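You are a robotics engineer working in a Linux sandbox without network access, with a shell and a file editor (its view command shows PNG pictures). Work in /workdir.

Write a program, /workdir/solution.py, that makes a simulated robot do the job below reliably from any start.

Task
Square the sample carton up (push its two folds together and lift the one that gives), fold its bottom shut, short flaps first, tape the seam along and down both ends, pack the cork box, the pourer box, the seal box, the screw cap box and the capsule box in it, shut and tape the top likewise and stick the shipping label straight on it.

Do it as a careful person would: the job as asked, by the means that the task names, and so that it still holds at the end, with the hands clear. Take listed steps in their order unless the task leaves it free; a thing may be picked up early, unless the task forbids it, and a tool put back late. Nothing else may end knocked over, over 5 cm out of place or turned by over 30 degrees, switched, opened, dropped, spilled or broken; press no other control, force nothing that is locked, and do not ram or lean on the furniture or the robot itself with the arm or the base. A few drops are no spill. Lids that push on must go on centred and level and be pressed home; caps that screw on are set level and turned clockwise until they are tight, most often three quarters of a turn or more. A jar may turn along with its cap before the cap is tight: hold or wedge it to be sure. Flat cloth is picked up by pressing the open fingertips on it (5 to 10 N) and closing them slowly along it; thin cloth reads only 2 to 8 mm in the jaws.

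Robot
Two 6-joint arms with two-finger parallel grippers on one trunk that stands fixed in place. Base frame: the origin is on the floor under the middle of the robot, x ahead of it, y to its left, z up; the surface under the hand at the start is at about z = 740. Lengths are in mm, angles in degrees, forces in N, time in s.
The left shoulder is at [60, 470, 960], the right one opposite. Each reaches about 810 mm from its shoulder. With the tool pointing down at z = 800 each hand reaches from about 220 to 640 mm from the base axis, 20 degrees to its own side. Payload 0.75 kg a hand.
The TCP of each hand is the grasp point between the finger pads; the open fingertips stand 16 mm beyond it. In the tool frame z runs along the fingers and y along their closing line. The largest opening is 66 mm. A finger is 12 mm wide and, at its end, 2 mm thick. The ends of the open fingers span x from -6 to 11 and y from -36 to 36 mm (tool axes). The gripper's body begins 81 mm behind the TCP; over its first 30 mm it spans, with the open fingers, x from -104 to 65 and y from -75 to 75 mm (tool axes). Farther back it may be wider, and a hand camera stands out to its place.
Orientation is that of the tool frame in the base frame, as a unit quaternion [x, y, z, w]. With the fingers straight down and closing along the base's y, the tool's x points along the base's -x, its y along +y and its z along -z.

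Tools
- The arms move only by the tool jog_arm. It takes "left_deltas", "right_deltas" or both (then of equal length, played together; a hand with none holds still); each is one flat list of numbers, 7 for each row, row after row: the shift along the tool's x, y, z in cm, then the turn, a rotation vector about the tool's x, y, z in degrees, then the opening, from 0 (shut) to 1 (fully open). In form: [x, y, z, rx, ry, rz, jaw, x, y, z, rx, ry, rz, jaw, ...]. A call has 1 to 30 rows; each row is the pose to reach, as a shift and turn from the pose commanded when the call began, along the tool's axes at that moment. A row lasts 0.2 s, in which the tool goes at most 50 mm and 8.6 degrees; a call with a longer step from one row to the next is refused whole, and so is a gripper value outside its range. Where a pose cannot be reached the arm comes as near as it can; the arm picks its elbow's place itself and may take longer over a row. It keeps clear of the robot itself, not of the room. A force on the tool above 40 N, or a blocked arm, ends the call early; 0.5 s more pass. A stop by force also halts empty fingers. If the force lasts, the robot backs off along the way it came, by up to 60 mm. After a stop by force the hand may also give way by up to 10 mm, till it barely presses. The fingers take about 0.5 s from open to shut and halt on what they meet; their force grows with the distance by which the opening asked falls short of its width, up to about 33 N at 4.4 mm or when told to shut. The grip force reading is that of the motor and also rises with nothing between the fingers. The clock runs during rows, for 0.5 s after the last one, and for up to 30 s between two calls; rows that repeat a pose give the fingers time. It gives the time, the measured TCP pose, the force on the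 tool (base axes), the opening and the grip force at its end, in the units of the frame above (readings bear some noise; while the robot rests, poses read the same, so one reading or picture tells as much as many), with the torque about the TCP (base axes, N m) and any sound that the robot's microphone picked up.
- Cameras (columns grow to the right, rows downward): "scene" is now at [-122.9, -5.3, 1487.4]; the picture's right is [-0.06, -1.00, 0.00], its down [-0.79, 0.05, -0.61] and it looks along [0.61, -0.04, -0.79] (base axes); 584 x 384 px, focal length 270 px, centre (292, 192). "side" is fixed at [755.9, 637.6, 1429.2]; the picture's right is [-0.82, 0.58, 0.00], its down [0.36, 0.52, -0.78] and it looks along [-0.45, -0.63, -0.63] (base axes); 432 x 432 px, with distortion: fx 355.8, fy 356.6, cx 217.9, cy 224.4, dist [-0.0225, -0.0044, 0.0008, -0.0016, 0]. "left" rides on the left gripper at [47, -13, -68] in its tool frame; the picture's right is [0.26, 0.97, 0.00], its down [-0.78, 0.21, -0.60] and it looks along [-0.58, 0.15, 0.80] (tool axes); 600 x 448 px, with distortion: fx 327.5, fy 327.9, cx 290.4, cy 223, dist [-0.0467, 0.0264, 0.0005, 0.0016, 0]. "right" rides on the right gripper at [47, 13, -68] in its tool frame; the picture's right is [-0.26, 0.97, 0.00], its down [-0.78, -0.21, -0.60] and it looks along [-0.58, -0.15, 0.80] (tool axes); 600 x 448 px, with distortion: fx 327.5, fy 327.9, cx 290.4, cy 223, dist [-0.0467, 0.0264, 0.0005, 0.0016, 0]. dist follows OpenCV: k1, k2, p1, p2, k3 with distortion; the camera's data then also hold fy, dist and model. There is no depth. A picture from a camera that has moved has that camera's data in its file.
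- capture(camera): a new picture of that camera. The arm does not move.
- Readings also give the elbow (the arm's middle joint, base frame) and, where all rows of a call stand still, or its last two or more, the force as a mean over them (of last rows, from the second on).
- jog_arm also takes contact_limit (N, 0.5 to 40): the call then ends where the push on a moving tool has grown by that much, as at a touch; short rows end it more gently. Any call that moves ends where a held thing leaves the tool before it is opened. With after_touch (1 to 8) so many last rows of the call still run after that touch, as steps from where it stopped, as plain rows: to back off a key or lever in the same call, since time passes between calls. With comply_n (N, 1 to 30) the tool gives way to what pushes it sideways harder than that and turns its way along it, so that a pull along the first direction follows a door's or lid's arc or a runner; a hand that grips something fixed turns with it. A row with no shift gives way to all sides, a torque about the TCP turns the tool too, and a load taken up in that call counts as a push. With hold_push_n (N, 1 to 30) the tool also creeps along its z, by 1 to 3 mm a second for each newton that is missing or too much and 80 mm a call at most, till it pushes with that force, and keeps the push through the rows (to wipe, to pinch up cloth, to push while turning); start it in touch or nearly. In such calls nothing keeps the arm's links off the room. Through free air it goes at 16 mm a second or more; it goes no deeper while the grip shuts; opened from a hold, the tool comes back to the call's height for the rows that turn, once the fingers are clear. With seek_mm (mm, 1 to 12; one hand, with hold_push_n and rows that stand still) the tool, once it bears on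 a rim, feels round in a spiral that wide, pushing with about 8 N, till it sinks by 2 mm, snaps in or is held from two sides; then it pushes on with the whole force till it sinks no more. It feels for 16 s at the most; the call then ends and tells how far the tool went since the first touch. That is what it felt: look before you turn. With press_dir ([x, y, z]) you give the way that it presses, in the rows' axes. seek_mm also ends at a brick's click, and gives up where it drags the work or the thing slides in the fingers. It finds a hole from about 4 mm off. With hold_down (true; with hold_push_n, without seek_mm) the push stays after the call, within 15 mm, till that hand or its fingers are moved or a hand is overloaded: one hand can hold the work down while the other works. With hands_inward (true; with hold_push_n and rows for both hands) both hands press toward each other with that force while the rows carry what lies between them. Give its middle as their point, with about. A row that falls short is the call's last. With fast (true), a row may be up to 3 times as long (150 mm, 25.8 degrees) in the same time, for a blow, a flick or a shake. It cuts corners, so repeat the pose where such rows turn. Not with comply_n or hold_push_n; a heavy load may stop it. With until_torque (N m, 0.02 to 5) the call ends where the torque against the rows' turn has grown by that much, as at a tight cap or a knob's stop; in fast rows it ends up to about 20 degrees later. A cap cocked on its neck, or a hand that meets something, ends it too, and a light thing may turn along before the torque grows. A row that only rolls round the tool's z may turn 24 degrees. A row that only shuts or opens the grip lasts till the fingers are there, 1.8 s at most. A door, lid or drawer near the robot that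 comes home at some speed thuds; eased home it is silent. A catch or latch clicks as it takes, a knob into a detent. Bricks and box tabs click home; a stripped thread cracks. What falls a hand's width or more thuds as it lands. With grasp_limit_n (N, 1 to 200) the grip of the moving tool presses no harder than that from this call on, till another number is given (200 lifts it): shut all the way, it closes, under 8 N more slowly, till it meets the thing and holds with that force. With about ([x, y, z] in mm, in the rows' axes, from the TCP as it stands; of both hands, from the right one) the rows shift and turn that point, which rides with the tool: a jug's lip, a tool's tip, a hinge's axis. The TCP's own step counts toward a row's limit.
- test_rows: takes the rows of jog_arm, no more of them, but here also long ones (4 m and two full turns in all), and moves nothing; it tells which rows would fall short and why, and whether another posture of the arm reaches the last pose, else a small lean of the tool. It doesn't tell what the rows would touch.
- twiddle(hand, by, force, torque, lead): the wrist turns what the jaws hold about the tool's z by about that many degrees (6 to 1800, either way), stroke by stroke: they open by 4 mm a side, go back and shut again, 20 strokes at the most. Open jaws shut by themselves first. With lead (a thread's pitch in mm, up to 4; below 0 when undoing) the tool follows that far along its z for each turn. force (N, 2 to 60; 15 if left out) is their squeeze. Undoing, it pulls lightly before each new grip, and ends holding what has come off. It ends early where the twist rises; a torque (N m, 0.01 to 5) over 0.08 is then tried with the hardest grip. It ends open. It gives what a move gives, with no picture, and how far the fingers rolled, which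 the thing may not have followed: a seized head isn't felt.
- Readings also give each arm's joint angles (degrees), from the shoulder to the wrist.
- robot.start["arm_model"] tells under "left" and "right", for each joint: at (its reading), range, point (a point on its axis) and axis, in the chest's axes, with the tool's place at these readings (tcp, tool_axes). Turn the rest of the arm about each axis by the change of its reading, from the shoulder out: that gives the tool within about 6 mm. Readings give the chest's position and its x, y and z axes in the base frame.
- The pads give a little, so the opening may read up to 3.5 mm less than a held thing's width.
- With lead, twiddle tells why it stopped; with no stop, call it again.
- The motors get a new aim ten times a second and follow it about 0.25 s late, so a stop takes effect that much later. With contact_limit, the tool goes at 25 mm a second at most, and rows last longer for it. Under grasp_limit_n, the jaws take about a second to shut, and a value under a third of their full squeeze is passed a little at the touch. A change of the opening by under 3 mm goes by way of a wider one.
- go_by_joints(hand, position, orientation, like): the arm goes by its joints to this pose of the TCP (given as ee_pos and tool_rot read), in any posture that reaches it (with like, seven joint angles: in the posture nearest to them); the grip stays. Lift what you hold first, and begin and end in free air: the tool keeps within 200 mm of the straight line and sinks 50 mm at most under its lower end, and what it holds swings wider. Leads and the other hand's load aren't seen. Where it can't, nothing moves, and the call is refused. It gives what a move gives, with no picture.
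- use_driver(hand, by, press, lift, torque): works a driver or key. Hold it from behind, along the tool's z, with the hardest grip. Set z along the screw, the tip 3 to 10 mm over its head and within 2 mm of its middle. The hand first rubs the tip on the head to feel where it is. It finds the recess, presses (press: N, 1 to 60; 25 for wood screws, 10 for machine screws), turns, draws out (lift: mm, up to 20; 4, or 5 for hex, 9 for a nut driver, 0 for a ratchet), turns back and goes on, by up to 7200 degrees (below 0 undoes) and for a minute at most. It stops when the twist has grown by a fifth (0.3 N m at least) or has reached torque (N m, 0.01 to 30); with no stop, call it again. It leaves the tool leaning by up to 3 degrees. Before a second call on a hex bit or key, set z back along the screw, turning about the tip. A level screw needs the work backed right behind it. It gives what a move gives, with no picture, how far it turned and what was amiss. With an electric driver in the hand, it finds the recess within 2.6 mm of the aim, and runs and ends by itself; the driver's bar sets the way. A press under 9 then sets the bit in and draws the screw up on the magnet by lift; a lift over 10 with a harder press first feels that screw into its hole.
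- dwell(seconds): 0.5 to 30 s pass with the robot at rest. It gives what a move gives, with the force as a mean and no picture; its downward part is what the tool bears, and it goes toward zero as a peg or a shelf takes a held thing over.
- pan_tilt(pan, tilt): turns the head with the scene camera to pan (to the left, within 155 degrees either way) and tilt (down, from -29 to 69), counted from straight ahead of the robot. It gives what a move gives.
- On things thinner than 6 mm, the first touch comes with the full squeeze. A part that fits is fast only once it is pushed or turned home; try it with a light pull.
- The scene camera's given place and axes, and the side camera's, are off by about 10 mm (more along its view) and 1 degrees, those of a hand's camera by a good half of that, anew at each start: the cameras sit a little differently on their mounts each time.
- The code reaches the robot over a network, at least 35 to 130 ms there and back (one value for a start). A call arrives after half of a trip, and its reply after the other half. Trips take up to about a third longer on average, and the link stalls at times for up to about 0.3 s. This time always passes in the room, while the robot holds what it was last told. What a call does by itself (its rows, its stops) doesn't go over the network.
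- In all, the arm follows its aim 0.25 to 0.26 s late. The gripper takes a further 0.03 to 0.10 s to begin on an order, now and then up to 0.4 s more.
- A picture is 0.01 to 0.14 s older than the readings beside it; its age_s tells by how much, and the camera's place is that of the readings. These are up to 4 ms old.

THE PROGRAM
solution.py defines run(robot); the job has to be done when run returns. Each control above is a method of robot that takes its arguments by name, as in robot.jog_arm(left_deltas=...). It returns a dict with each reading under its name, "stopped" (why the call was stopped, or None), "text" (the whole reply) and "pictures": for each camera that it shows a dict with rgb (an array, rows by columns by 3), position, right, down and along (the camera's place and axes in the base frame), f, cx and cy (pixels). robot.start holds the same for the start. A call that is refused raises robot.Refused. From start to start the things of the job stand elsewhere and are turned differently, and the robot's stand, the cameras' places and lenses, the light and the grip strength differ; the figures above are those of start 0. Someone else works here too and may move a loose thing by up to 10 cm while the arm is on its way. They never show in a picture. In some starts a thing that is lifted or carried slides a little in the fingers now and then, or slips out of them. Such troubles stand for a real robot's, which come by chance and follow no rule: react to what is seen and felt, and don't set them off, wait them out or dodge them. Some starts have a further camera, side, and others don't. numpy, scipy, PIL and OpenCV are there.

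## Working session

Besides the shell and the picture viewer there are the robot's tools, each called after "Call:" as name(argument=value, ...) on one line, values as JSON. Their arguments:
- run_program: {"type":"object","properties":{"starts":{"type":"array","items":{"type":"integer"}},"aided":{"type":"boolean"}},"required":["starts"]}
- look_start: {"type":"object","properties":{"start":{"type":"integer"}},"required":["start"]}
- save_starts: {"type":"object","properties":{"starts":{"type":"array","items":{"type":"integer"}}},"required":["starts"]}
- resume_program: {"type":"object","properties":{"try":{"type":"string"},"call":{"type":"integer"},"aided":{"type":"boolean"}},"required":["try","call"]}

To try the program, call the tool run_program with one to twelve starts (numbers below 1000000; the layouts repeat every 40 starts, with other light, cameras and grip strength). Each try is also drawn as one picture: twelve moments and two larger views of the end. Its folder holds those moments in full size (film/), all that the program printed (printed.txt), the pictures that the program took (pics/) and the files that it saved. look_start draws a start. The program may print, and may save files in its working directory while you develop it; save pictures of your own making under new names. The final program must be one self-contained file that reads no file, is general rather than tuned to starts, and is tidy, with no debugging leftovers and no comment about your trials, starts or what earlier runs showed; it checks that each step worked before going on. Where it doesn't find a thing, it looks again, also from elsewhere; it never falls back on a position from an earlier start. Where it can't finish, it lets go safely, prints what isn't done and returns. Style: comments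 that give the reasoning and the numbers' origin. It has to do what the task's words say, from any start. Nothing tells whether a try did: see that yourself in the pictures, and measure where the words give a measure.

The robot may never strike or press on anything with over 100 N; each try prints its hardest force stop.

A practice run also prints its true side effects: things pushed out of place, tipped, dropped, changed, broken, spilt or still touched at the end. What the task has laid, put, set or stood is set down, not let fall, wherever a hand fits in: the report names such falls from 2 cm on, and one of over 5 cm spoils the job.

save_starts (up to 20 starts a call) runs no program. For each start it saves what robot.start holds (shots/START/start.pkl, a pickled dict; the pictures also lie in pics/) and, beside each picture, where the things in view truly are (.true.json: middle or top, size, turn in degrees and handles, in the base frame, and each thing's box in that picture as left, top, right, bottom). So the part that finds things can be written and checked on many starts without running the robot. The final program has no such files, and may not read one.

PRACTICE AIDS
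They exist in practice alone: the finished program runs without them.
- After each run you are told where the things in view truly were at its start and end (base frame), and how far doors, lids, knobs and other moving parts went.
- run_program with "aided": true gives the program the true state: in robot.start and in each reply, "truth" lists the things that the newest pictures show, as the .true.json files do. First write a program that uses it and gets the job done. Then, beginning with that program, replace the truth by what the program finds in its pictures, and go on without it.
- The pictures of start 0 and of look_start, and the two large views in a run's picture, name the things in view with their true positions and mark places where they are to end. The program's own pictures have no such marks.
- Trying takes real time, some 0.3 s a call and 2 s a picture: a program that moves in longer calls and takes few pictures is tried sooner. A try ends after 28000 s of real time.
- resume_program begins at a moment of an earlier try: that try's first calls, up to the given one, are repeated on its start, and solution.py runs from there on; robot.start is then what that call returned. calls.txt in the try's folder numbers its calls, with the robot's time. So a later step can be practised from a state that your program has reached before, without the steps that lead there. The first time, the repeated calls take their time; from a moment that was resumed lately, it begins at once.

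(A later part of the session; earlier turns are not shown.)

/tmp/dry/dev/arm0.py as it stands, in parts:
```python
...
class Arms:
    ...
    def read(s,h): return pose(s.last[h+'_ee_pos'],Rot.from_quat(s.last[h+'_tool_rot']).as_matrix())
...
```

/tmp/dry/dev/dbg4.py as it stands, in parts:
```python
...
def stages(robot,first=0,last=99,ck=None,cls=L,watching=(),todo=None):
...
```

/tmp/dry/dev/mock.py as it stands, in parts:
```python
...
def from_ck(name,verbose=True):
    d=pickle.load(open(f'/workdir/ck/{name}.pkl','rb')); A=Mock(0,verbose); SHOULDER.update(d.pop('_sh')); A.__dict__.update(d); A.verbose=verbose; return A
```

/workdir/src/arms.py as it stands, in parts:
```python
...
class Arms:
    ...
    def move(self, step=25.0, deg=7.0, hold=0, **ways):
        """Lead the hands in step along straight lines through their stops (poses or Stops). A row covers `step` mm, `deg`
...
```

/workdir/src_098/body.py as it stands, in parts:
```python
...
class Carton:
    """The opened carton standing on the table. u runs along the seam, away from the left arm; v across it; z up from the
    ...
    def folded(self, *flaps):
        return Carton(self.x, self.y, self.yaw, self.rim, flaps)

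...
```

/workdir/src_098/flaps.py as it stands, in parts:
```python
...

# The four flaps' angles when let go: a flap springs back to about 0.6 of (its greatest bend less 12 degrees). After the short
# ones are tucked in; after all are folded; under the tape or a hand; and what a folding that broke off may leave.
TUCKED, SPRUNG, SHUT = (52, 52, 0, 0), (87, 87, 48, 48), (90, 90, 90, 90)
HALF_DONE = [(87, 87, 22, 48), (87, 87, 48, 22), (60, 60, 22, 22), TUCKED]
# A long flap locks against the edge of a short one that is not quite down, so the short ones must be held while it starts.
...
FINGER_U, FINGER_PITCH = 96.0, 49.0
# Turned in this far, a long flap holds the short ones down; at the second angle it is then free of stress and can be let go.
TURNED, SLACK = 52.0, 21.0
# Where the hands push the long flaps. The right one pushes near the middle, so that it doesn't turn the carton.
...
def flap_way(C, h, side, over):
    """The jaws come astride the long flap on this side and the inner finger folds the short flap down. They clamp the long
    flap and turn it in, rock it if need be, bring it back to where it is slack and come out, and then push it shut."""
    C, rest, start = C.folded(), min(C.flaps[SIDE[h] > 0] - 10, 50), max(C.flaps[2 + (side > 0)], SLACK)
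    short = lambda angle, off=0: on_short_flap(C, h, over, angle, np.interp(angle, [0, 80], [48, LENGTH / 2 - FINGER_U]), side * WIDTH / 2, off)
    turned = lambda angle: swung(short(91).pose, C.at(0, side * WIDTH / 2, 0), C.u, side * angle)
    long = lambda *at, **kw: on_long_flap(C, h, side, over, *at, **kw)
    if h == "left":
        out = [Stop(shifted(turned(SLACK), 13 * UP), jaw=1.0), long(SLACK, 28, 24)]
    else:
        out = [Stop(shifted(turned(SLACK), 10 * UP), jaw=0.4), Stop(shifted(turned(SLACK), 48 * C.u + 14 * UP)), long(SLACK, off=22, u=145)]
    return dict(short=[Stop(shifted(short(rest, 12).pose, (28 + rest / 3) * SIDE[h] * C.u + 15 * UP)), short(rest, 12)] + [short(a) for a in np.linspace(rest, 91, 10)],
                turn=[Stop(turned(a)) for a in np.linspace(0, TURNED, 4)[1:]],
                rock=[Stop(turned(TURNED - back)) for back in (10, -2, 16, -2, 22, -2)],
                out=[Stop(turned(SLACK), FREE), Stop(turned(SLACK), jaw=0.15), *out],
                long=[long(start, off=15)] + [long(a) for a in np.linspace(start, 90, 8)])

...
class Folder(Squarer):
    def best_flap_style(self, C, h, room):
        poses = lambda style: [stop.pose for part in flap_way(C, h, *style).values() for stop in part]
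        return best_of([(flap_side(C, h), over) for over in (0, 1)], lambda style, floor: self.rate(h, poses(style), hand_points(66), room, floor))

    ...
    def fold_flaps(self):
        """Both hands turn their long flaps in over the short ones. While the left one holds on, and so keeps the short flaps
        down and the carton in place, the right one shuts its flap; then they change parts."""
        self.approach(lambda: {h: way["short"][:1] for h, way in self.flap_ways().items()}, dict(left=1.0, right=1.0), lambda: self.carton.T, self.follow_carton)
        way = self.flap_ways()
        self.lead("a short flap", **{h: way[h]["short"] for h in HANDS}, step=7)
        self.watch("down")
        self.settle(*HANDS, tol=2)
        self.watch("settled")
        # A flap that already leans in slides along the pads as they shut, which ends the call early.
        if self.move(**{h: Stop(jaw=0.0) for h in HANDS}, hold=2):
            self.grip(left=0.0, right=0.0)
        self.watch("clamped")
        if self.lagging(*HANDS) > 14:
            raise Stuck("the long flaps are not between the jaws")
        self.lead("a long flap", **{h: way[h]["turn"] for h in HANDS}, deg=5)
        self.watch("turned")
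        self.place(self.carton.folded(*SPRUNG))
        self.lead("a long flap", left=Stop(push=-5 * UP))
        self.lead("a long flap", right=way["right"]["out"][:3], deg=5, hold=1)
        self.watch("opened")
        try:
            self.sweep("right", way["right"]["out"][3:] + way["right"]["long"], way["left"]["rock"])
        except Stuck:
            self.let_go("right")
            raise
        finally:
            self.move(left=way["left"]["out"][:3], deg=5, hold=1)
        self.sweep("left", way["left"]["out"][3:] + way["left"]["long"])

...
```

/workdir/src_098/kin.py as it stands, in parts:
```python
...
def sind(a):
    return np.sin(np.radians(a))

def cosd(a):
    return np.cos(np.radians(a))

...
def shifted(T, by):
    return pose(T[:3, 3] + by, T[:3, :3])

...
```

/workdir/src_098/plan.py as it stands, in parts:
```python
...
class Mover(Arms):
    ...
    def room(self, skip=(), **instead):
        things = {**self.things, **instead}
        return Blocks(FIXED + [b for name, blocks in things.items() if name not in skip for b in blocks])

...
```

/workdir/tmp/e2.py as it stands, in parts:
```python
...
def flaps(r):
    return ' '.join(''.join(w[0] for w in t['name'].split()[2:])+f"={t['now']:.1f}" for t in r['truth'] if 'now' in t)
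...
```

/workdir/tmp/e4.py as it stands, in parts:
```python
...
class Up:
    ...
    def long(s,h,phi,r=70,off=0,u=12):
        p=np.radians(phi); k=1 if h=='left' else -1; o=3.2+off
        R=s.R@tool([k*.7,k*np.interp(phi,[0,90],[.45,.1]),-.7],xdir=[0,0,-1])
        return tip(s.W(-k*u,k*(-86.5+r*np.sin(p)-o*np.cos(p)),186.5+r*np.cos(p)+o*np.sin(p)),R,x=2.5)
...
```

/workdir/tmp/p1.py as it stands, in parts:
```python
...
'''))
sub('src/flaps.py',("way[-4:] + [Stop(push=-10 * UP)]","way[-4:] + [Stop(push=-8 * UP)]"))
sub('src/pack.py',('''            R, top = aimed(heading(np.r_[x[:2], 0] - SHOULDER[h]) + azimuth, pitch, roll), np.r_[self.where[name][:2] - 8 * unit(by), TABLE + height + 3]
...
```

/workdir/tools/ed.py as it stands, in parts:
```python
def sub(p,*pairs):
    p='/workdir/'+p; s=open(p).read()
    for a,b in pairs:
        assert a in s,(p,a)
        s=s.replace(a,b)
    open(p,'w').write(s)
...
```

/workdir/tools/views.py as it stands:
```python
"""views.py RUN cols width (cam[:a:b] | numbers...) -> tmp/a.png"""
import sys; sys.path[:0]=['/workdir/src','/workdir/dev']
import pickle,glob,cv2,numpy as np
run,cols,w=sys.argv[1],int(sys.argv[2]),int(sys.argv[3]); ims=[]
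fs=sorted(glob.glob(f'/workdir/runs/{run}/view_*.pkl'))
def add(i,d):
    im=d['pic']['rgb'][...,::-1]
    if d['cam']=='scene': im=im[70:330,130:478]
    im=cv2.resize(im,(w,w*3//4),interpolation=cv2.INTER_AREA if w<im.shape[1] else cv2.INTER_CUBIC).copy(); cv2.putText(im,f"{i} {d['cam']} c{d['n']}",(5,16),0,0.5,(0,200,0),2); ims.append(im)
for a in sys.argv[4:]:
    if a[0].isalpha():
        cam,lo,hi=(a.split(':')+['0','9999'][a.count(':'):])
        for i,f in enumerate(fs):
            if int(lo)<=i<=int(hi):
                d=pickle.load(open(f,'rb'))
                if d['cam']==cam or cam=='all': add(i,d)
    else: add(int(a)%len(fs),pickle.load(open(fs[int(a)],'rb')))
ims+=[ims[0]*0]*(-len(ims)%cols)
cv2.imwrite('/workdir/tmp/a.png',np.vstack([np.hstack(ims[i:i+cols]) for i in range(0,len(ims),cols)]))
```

View /workdir/tmp/a.png

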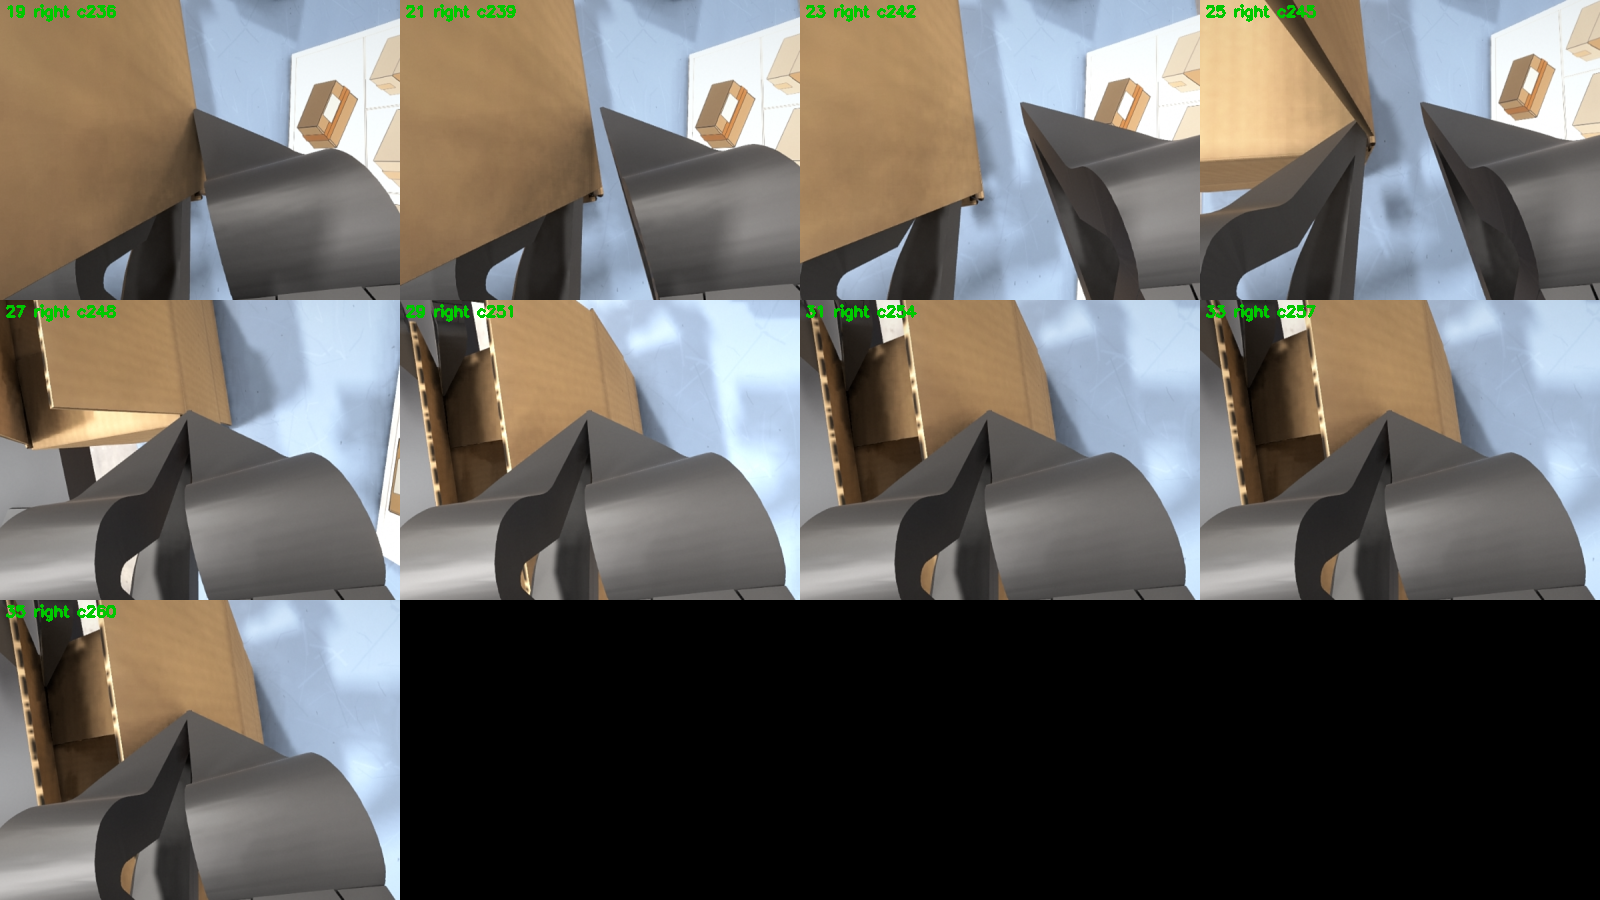

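```bash
cd /workdir && python - <<'E'
import sys; sys.path.insert(0,'tools')
from ed import *
sub('src/flaps.py',
('''# The four flaps' angles when let go: a flap springs back to about 0.6 of (its greatest bend less 12 degrees). After the short
# ones are tucked in; after all are folded; under the tape or a hand; and what a folding that broke off may leave.''',
'''# The four flaps' angles when let go: a flap springs back to a little over half of its greatest bend. After the short
# ones are tucked in; after all are folded; under the tape or a hand; and what a folding that broke off may leave.'''),
('HALF_DONE = [(87, 87, 22, 48), (87, 87, 48, 22), (60, 60, 22, 22), TUCKED]','HALF_DONE = [(87, 87, 25, 48), (87, 87, 48, 25), (60, 60, 25, 25), TUCKED]'),
('TURNED, SLACK = 52.0, 21.0','TURNED, SLACK = 52.0, 27.0'),
('''    if h == "left":
        out = [Stop(shifted(turned(SLACK), 13 * UP), jaw=1.0), long(SLACK, 28, 24)]
    else:
        out = [Stop(shifted(turned(SLACK), 10 * UP), jaw=0.4), Stop(shifted(turned(SLACK), 48 * C.u + 14 * UP)), long(SLACK, off=22, u=145)]
''','''    # The inner fingertip sinks into the slot beside the short flap, so the jaws slide up the long one before they open wide.
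    drawn = shifted(turned(SLACK), 20 * (cosd(SLACK) * UP - side * sind(SLACK) * C.v))
    if h == "left":
        out = [Stop(drawn, jaw=1.0), long(SLACK, 32, 24)]
    else:
        out = [Stop(drawn, jaw=0.4), Stop(shifted(drawn, 48 * C.u)), long(SLACK, off=22, u=145)]
'''),
('out=[Stop(turned(SLACK), FREE), Stop(turned(SLACK), jaw=0.15), *out],','out=[Stop(turned(SLACK), FREE), Stop(turned(SLACK), jaw=0.12), Stop(drawn), *out],'),
('''right=way["right"]["out"][:3], deg=5, hold=1)''','''right=way["right"]["out"][:4], step=10, deg=5, hold=1)'''),
('''way["right"]["out"][3:] +''','''way["right"]["out"][4:] +'''),
('''self.move(left=way["left"]["out"][:3], deg=5, hold=1)''','''self.move(left=way["left"]["out"][:4], step=10, deg=5, hold=1)'''),
('''way["left"]["out"][3:] +''','''way["left"]["out"][4:] +'''),
)
E
```

```text
(no output)
```

Call:
resume_program(try="099_start99", call=193, aided=true)

```text
start 99: the program ran to its end; ended at 422 s after 72 calls; force stops 0; side effects: sample carton is still touched; sample carton left bottom is still touched; sample carton back bottom is still touched; sample carton front bottom is still touched; picture: runs/101_start99/film.png
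truly, at the start (base frame, mm): sample carton middle [351.0, -196.0, 742.0], turned -81.0 degrees; cork box middle [334.0, 27.0, 759.0], turned -56.0 degrees; sample carton inside top [307.0, -203.0, 828.0], turned -81.0 degrees; pourer box middle [427.0, 26.0, 760.0], turned -85.0 degrees; seal box middle [358.0, 248.0, 757.0], turned 5.0 degrees; screw cap box middle [517.0, 34.0, 758.0], turned -91.0 degrees; capsule box middle [412.0, 164.0, 760.0], turned 151.0 degrees; shipping label middle [617.0, 121.0, 815.0], turned -108.0 degrees; clamp disc middle [375.0, 765.0, 750.0], turned -90.0 degrees; sample carton left wall middle [345.0, -161.0, 749.0], turned to 2.0 degrees (shut 90.0, open 0.0); sample carton left bottom flap middle [256.0, -175.0, 749.0], turned to 0.0 degrees (shut 90.0, open 0.0); sample carton front bottom flap middle [258.0, -211.0, 742.0], turned to 0.0 degrees (shut 90.0, open 0.0); sample carton left top flap middle [434.0, -146.0, 749.0], turned to 0.0 degrees (shut 90.0, open 0.0); sample carton front top flap middle [443.0, -180.0, 742.0], turned to 0.0 degrees (shut 90.0, open 0.0); sample carton back wall middle [378.0, -363.0, 752.0], turned to 178.0 degrees (shut 90.0, open 0.0); sample carton back bottom flap middle [285.0, -378.0, 752.0], turned to 0.0 degrees (shut 90.0, open 0.0)
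truly, at the end (base frame, mm): sample carton middle [271.0, -146.0, 877.0], turned -86.0 degrees; cork box middle [402.0, 335.0, 759.0], turned 0.0 degrees; sample carton inside top [357.0, -140.0, 922.0], turned -86.0 degrees; pourer box middle [528.0, 332.0, 760.0], turned 90.0 degrees; seal box middle [358.0, 248.0, 757.0], turned 5.0 degrees; screw cap box middle [462.0, 233.0, 758.0], turned 0.0 degrees; capsule box middle [412.0, 164.0, 760.0], turned 151.0 degrees; shipping label middle [617.0, 121.0, 815.0], turned -108.0 degrees; sample carton back bottom flap middle [426.0, -138.0, 968.0], turned to 25.2 degrees (shut 90.0, open 0.0); sample carton left bottom flap middle [352.0, -63.0, 925.0], turned to 88.3 degrees (shut 90.0, open 0.0); sample carton left wall middle [350.0, -21.0, 876.0], turned to 88.9 degrees (shut 90.0, open 0.0); sample carton front bottom flap middle [304.0, -143.0, 956.0], turned to 49.5 degrees (shut 90.0, open 0.0); sample carton back wall middle [445.0, -138.0, 878.0], turned to 91.1 degrees (shut 90.0, open 0.0); sample carton right bottom flap middle [364.0, -220.0, 928.0], turned to 86.4 degrees (shut 90.0, open 0.0); sample carton left top flap middle [350.0, -22.0, 786.0], turned to 0.0 degrees (shut 90.0, open 0.0); sample carton right wall middle [366.0, -264.0, 879.0], turned to 88.9 degrees (shut 90.0, open 0.0)
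truly, parts that move: sample carton left wall turns from 90 (shut) to 0 (open) degrees: 2 at the start, 2 to 90.3 on the way, 88.9 at the end; sample carton left bottom flap turns from 90 (shut) to 0 (open) degrees: 0 at the start, 0 to 101.8 on the way, 88.3 at the end; sample carton front bottom flap turns from 90 (shut) to 0 (open) degrees: 0 at the start, 0 to 49.5 on the way, 49.5 at the end; sample carton left top flap turns from 90 (shut) to 0 (open) degrees: 0 at the start, 0 to 0 on the way, 0 at the end; sample carton front top flap turns from 90 (shut) to 0 (open) degrees: 0 at the start, 0 to 5.7 on the way, 5.7 at the end; sample carton back wall turns from 90 (shut) to 0 (open) degrees: 178 at the start, 89.7 to 178 on the way, 91.1 at the end; sample carton back bottom flap turns from 90 (shut) to 0 (open) degrees: 0 at the start, -0.1 to 47.4 on the way, 25.2 at the end; sample carton right wall turns from 90 (shut) to 0 (open) degrees: 85.9 at the start, 85.9 to 90.3 on the way, 88.9 at the end
FAILED close_bottom Done()
```

```bash
cd /workdir && grep "watch\|styles" runs/101_start99/log.txt | tail -14 | cut -c1-230; python tools/views.py 101_start99 4 400 right:16:99
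```

```text
223   watch down lF[-0.8,0.7,-2.9][2,1,-3] rF[0.1,-1.5,-3.0][-2,3,-2] c[361, -136, 876] yaw -85.1 tilt 0.1 th 88.0 [98, 89, 0, 0]
227   watch settled lF[-0.4,1.4,-2.4][-1,0,-4] rF[-0.3,-1.9,-2.3][-2,3,-3] c[361, -136, 876] yaw -85.1 tilt 0.1 th 87.7 [102, 93, 0, 0]
229   watch clamped lF[0.1,-0.7,-3.0][-1,2,-5] rF[0.2,-0.0,-2.9][-1,-1,-3] c[362, -138, 876] yaw -85.4 tilt 0.1 th 87.7 [98, 93, 0, 0]
231   watch turned op 3.9 rot [ 0.5 -1.1  0.3] tip [95.3 85.5  1.6] lF[-1.3,-3.3,-5.2][8,4,2] rF[4.1,3.8,-6.7][-1,-2,1] c[366, -138, 876] yaw -87.2 tilt 0.0 th 88.7 [93, 89, 45, 47]
235   watch out0 op 2.6 rot [ 1.7 -0.8  1.2] tip [94.5 87.5  4.6] lF[-1.3,-3.1,-6.2][8,4,2] rF[1.9,2.3,-2.7][1,-1,4] c[367, -138, 878] yaw -86.6 tilt 0.6 th 88.5 [92, 87, 48, 30]
238   watch out1 op 7.8 rot [ 1.6 -0.7  0.9] tip [94.8 88.5  5.5] lF[-1.1,-2.1,-6.0][6,3,2] rF[1.4,2.2,-2.8][2,-2,5] c[365, -138, 877] yaw -86.2 tilt 0.5 th 88.6 [90, 86, 49, 20]
241   watch out2 op 7.5 rot [ 2.  -0.1  0.5] tip [96.9 81.4 25.7] lF[-1.0,-1.8,-6.1][5,2,3] rF[1.5,3.4,-3.7][4,-4,8] c[364, -140, 880] yaw -86.2 tilt 1.8 th 88.6 [88, 86, 49, 19]
244   watch out3 op 26.5 rot [ 2.  -0.5  0.5] tip [98.1 80.8 26.2] lF[-1.1,-1.1,-5.8][5,1,2] rF[3.0,5.1,-4.8][4,-5,8] c[364, -140, 880] yaw -86.0 tilt 1.6 th 88.6 [88, 86, 49, 19]
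247   watch out4 op 26.5 rot [ 2.3 -0.5  0.3] tip [145.   79.5  25.8] lF[-1.1,-1.3,-6.0][5,1,3] rF[3.5,4.5,-4.9][3,-4,8] c[365, -140, 879] yaw -86.0 tilt 1.6 th 88.6 [88, 86, 49, 19]
250   watch out5 op 0.0 rot [2.1 0.2 0.2] tip [149.9  90.8  68.8] lF[-1.1,-1.2,-5.9][5,1,3] rF[-1.3,3.5,-4.5][6,-8,9] c[364, -140, 879] yaw -86.0 tilt 1.6 th 88.6 [88, 86, 49, 19]
253   watch out6 op 0.0 rot [2.  0.8 0.2] tip [-13.2  85.1  68.3] lF[-1.0,-1.2,-5.9][5,1,3] rF[-0.7,2.6,-4.2][6,-5,12] c[364, -140, 879] yaw -85.9 tilt 1.5 th 88.6 [88, 86, 49, 19]
256   watch out7 op 0.0 rot [1.7 0.6 0.1] tip [-12.   70.7  58.1] lF[-1.0,-0.5,-5.7][4,1,3] rF[-1.2,3.4,-4.1][5,-6,8] c[363, -141, 879] yaw -85.9 tilt 1.3 th 88.7 [88, 86, 49, 20]
259   watch out8 op 0.0 rot [ 1.7  0.7 -0.1] tip [-10.6  65.3  53.2] lF[-0.5,0.0,-5.6][2,0,2] rF[-2.0,3.6,-4.4][7,-7,7] c[361, -141, 878] yaw -85.9 tilt 1.1 th 88.9 [88, 86, 50, 25]
262   watch out9 op 0.0 rot [ 1.9  0.7 -0.3] tip [-8.7 61.3 51.5] lF[0.2,0.7,-5.4][-1,-1,2] rF[-2.4,4.7,-6.2][10,-9,11] c[358, -142, 878] yaw -86.2 tilt 0.8 th 88.9 [88, 86, 50, 25]
```

View /workdir/tmp/a.png

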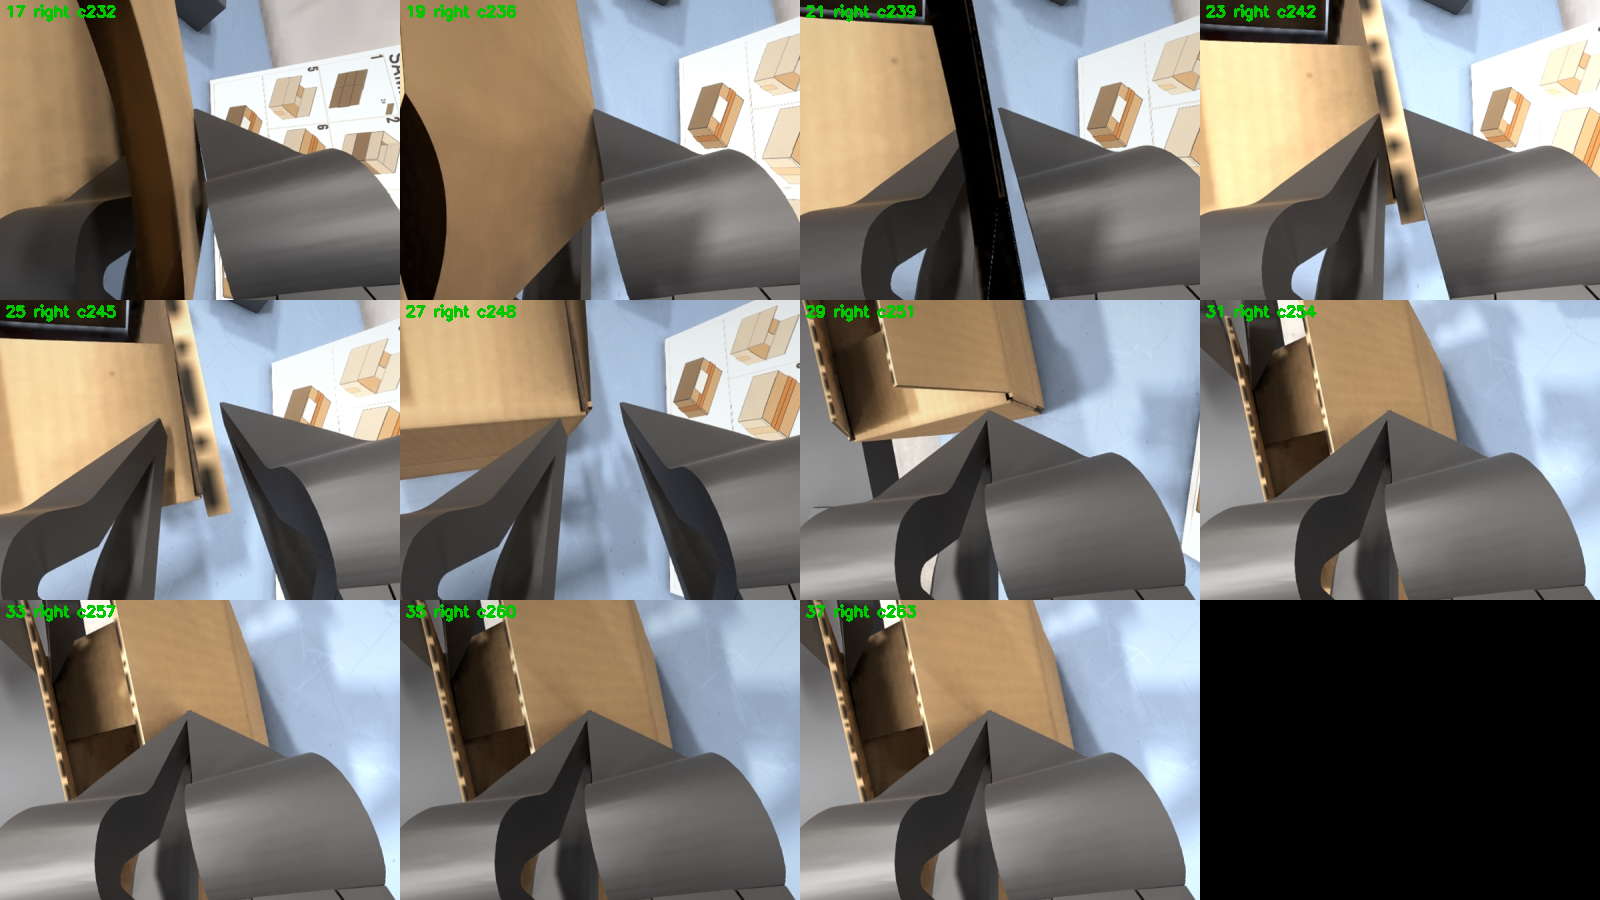

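```bash
cd /workdir && export OMP_NUM_THREADS=1 OPENBLAS_NUM_THREADS=1 && cat > tmp/f1.py <<'E'
import sys; sys.path[:0]=['/workdir/src','/workdir/dev']
import flaps
from mock import *
for ck in ('099_start99_s2','099_start150_s2','099_start150_s6','099_start76_s2','099_start76_s6','099_start95_s2','099_start95_s6','099_start102_s6'):
    A=from_ck(ck,False)
    C=A.folding if ck.endswith('2') else Carton(A.taping.x,A.taping.y,A.taping.yaw,UPRIGHT)
    out=ck
    for t in (52,58,62,66):
        flaps.TURNED=t
        out+=f' | {t}: '+' '.join('%5.1f %s'%(v,s[1]) for v,s in (A.best_flap_style(C,h,A.room(['carton','flat carton',*BOXES])) for h in HANDS))
    print(out)
E
python tmp/f1.py 2>&1 | tail -12
```

```text
099_start99_s2 | 52:  28.3 0  22.8 1 | 58:  27.8 0 -55.1 1 | 62:  26.1 0 -55.1 1 | 66:  24.4 0 -55.1 1
099_start150_s2 | 52:  28.6 0  24.3 1 | 58:  26.0 0  24.3 1 | 62:  24.4 0 -55.6 1 | 66:  22.7 0 -55.6 1
099_start150_s6 | 52:  15.2 0   9.8 1 | 58:  15.0 0   5.2 1 | 62:  13.2 0   2.2 1 | 66:  12.2 1  -0.7 1
099_start76_s2 | 52:  29.2 0  24.2 1 | 58:  27.3 0 -55.1 1 | 62:  25.6 0 -55.1 1 | 66:  24.0 0 -55.1 1
099_start76_s6 | 52:  15.7 0   7.6 1 | 58:  14.0 0   3.0 1 | 62:  12.2 0   0.0 1 | 66:  11.3 1  -2.9 1
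099_start95_s2 | 52:  26.3 0  22.0 1 | 58:  26.3 0 -56.5 1 | 62:  26.3 0 -56.5 1 | 66:  26.3 0 -56.5 1
099_start95_s6 | 52:  14.2 0  14.4 0 | 58:  14.2 0  10.3 1 | 62:  13.2 0   7.5 1 | 66:  12.3 1   4.7 1
099_start102_s6 | 52:  15.9 0   4.7 1 | 58:  13.4 0  -0.2 1 | 62:  12.4 1  -3.5 1 | 66:  10.7 1  -6.7 1
```

```bash
cd /workdir && python - <<'E'
import sys; sys.path.insert(0,'tools')
from ed import *
sub('src/flaps.py',
('''# Turned in this far, a long flap holds the short ones down; at the second angle it is then free of stress and can be let go.
TURNED, SLACK = 52.0, 27.0''','''# Turned in this far, a long flap holds the short ones down; at half of it, it is then nearly free of stress and can be let go.
# A short flap wedges between the long ones while their angles add up to less than 77 degrees (twice the angle of friction).
# So the left hand, which holds on, turns till its inner finger lies flat; the right wrist allows less.
TURNED = {"left": 64.0, "right": 52.0}'''),
('''    C, rest, start = C.folded(), min(C.flaps[SIDE[h] > 0] - 10, 50), max(C.flaps[2 + (side > 0)], SLACK)
''','''    slack = TURNED[h] / 2
    C, rest, start = C.folded(), min(C.flaps[SIDE[h] > 0] - 10, 50), max(C.flaps[2 + (side > 0)], slack)
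'''),
('np.linspace(0, TURNED, 4)','np.linspace(0, TURNED[h], 4)'),
('turned(TURNED - back)) for back in (10, -2, 16, -2, 22, -2)','turned(TURNED[h] - back)) for back in (12, 0, 20, 0, 28, 0)'),
)
s=open('src/flaps.py').read().replace('SLACK','slack'); open('src/flaps.py','w').write(s)
E
cat > solution.py <<'E'
import sys; sys.path.insert(0,'/workdir/dev')
from dbg4 import *
def run(robot): stages(robot,3,3,'099_start99_s2',watching=('all',))
E
```

```text
(no output)
```

Call:
resume_program(try="099_start99", call=193, aided=true)

```text
start 99: the program ran to its end; ended at 669 s after 188 calls; force stops 0; side effects: sample carton is still touched; picture: runs/102_start99/film.png
truly, at the start (base frame, mm): sample carton middle [351.0, -196.0, 742.0], turned -81.0 degrees; cork box middle [334.0, 27.0, 759.0], turned -56.0 degrees; sample carton inside top [307.0, -203.0, 828.0], turned -81.0 degrees; pourer box middle [427.0, 26.0, 760.0], turned -85.0 degrees; seal box middle [358.0, 248.0, 757.0], turned 5.0 degrees; screw cap box middle [517.0, 34.0, 758.0], turned -91.0 degrees; capsule box middle [412.0, 164.0, 760.0], turned 151.0 degrees; shipping label middle [617.0, 121.0, 815.0], turned -108.0 degrees; clamp disc middle [375.0, 765.0, 750.0], turned -90.0 degrees; sample carton left wall middle [345.0, -161.0, 749.0], turned to 2.0 degrees (shut 90.0, open 0.0); sample carton left bottom flap middle [256.0, -175.0, 749.0], turned to 0.0 degrees (shut 90.0, open 0.0); sample carton front bottom flap middle [258.0, -211.0, 742.0], turned to 0.0 degrees (shut 90.0, open 0.0); sample carton left top flap middle [434.0, -146.0, 749.0], turned to 0.0 degrees (shut 90.0, open 0.0); sample carton front top flap middle [443.0, -180.0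, 742.0], turned to 0.0 degrees (shut 90.0, open 0.0); sample carton back wall middle [378.0, -363.0, 752.0], turned to 178.0 degrees (shut 90.0, open 0.0); sample carton back bottom flap middle [285.0, -378.0, 752.0], turned to 0.0 degrees (shut 90.0, open 0.0)
truly, at the end (base frame, mm): sample carton middle [170.0, -153.0, 853.0], turned -90.0 degrees; cork box middle [402.0, 335.0, 759.0], turned 0.0 degrees; sample carton inside top [243.0, -153.0, 919.0], turned -90.0 degrees; pourer box middle [528.0, 332.0, 760.0], turned 90.0 degrees; seal box middle [358.0, 248.0, 757.0], turned 5.0 degrees; screw cap box middle [462.0, 233.0, 758.0], turned 0.0 degrees; capsule box middle [412.0, 164.0, 760.0], turned 151.0 degrees; shipping label middle [617.0, 121.0, 815.0], turned -108.0 degrees; sample carton back bottom flap middle [298.0, -153.0, 981.0], turned to 23.3 degrees (shut 90.0, open 0.0); sample carton right bottom flap middle [241.0, -232.0, 925.0], turned to 83.7 degrees (shut 90.0, open 0.0); sample carton back wall middle [338.0, -153.0, 898.0], turned to 90.1 degrees (shut 90.0, open 0.0); sample carton right wall middle [254.0, -275.0, 876.0], turned to 89.9 degrees (shut 90.0, open 0.0); sample carton front bottom flap middle [163.0, -153.0, 945.0], turned to 23.2 degrees (shut 90.0, open 0.0); sample carton left bottom flap middle [241.0, -74.0, 925.0], turned to 83.7 degrees (shut 90.0, open 0.0); sample carton left wall middle [254.0, -31.0, 876.0], turned to 89.9 degrees (shut 90.0, open 0.0); sample carton right top flap middle [278.0, -274.0, 789.0], turned to 1.4 degrees (shut 90.0, open 0.0)
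truly, parts that move: sample carton left wall turns from 90 (shut) to 0 (open) degrees: 2 at the start, 2 to 90.5 on the way, 89.9 at the end; sample carton left bottom flap turns from 90 (shut) to 0 (open) degrees: 0 at the start, 0 to 117.4 on the way, 83.7 at the end; sample carton front bottom flap turns from 90 (shut) to 0 (open) degrees: 0 at the start, 0 to 55.4 on the way, 23.2 at the end; sample carton left top flap turns from 90 (shut) to 0 (open) degrees: 0 at the start, 0 to 0.1 on the way, 0.1 at the end; sample carton front top flap turns from 90 (shut) to 0 (open) degrees: 0 at the start, -7.1 to 1.4 on the way, 1.1 at the end; sample carton back wall turns from 90 (shut) to 0 (open) degrees: 178 at the start, 89.5 to 178 on the way, 90.1 at the end; sample carton back bottom flap turns from 90 (shut) to 0 (open) degrees: 0 at the start, -0.2 to 66.1 on the way, 23.3 at the end; sample carton right wall turns from 90 (shut) to 0 (open) degrees: 85.9 at the start, 85.9 to 90.5 on the way, 89.9 at the end
Folding again, as a long flap does not give.
Folding again, as the flaps jam.
Folding again, as the flaps jam.
Folding again, as the flaps jam.
Trying again, as the carton is not standing as it should.
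Folding again, as the carton is not standing as it should.
FAILED close_bottom Stuck('the carton is not standing as it should')
```

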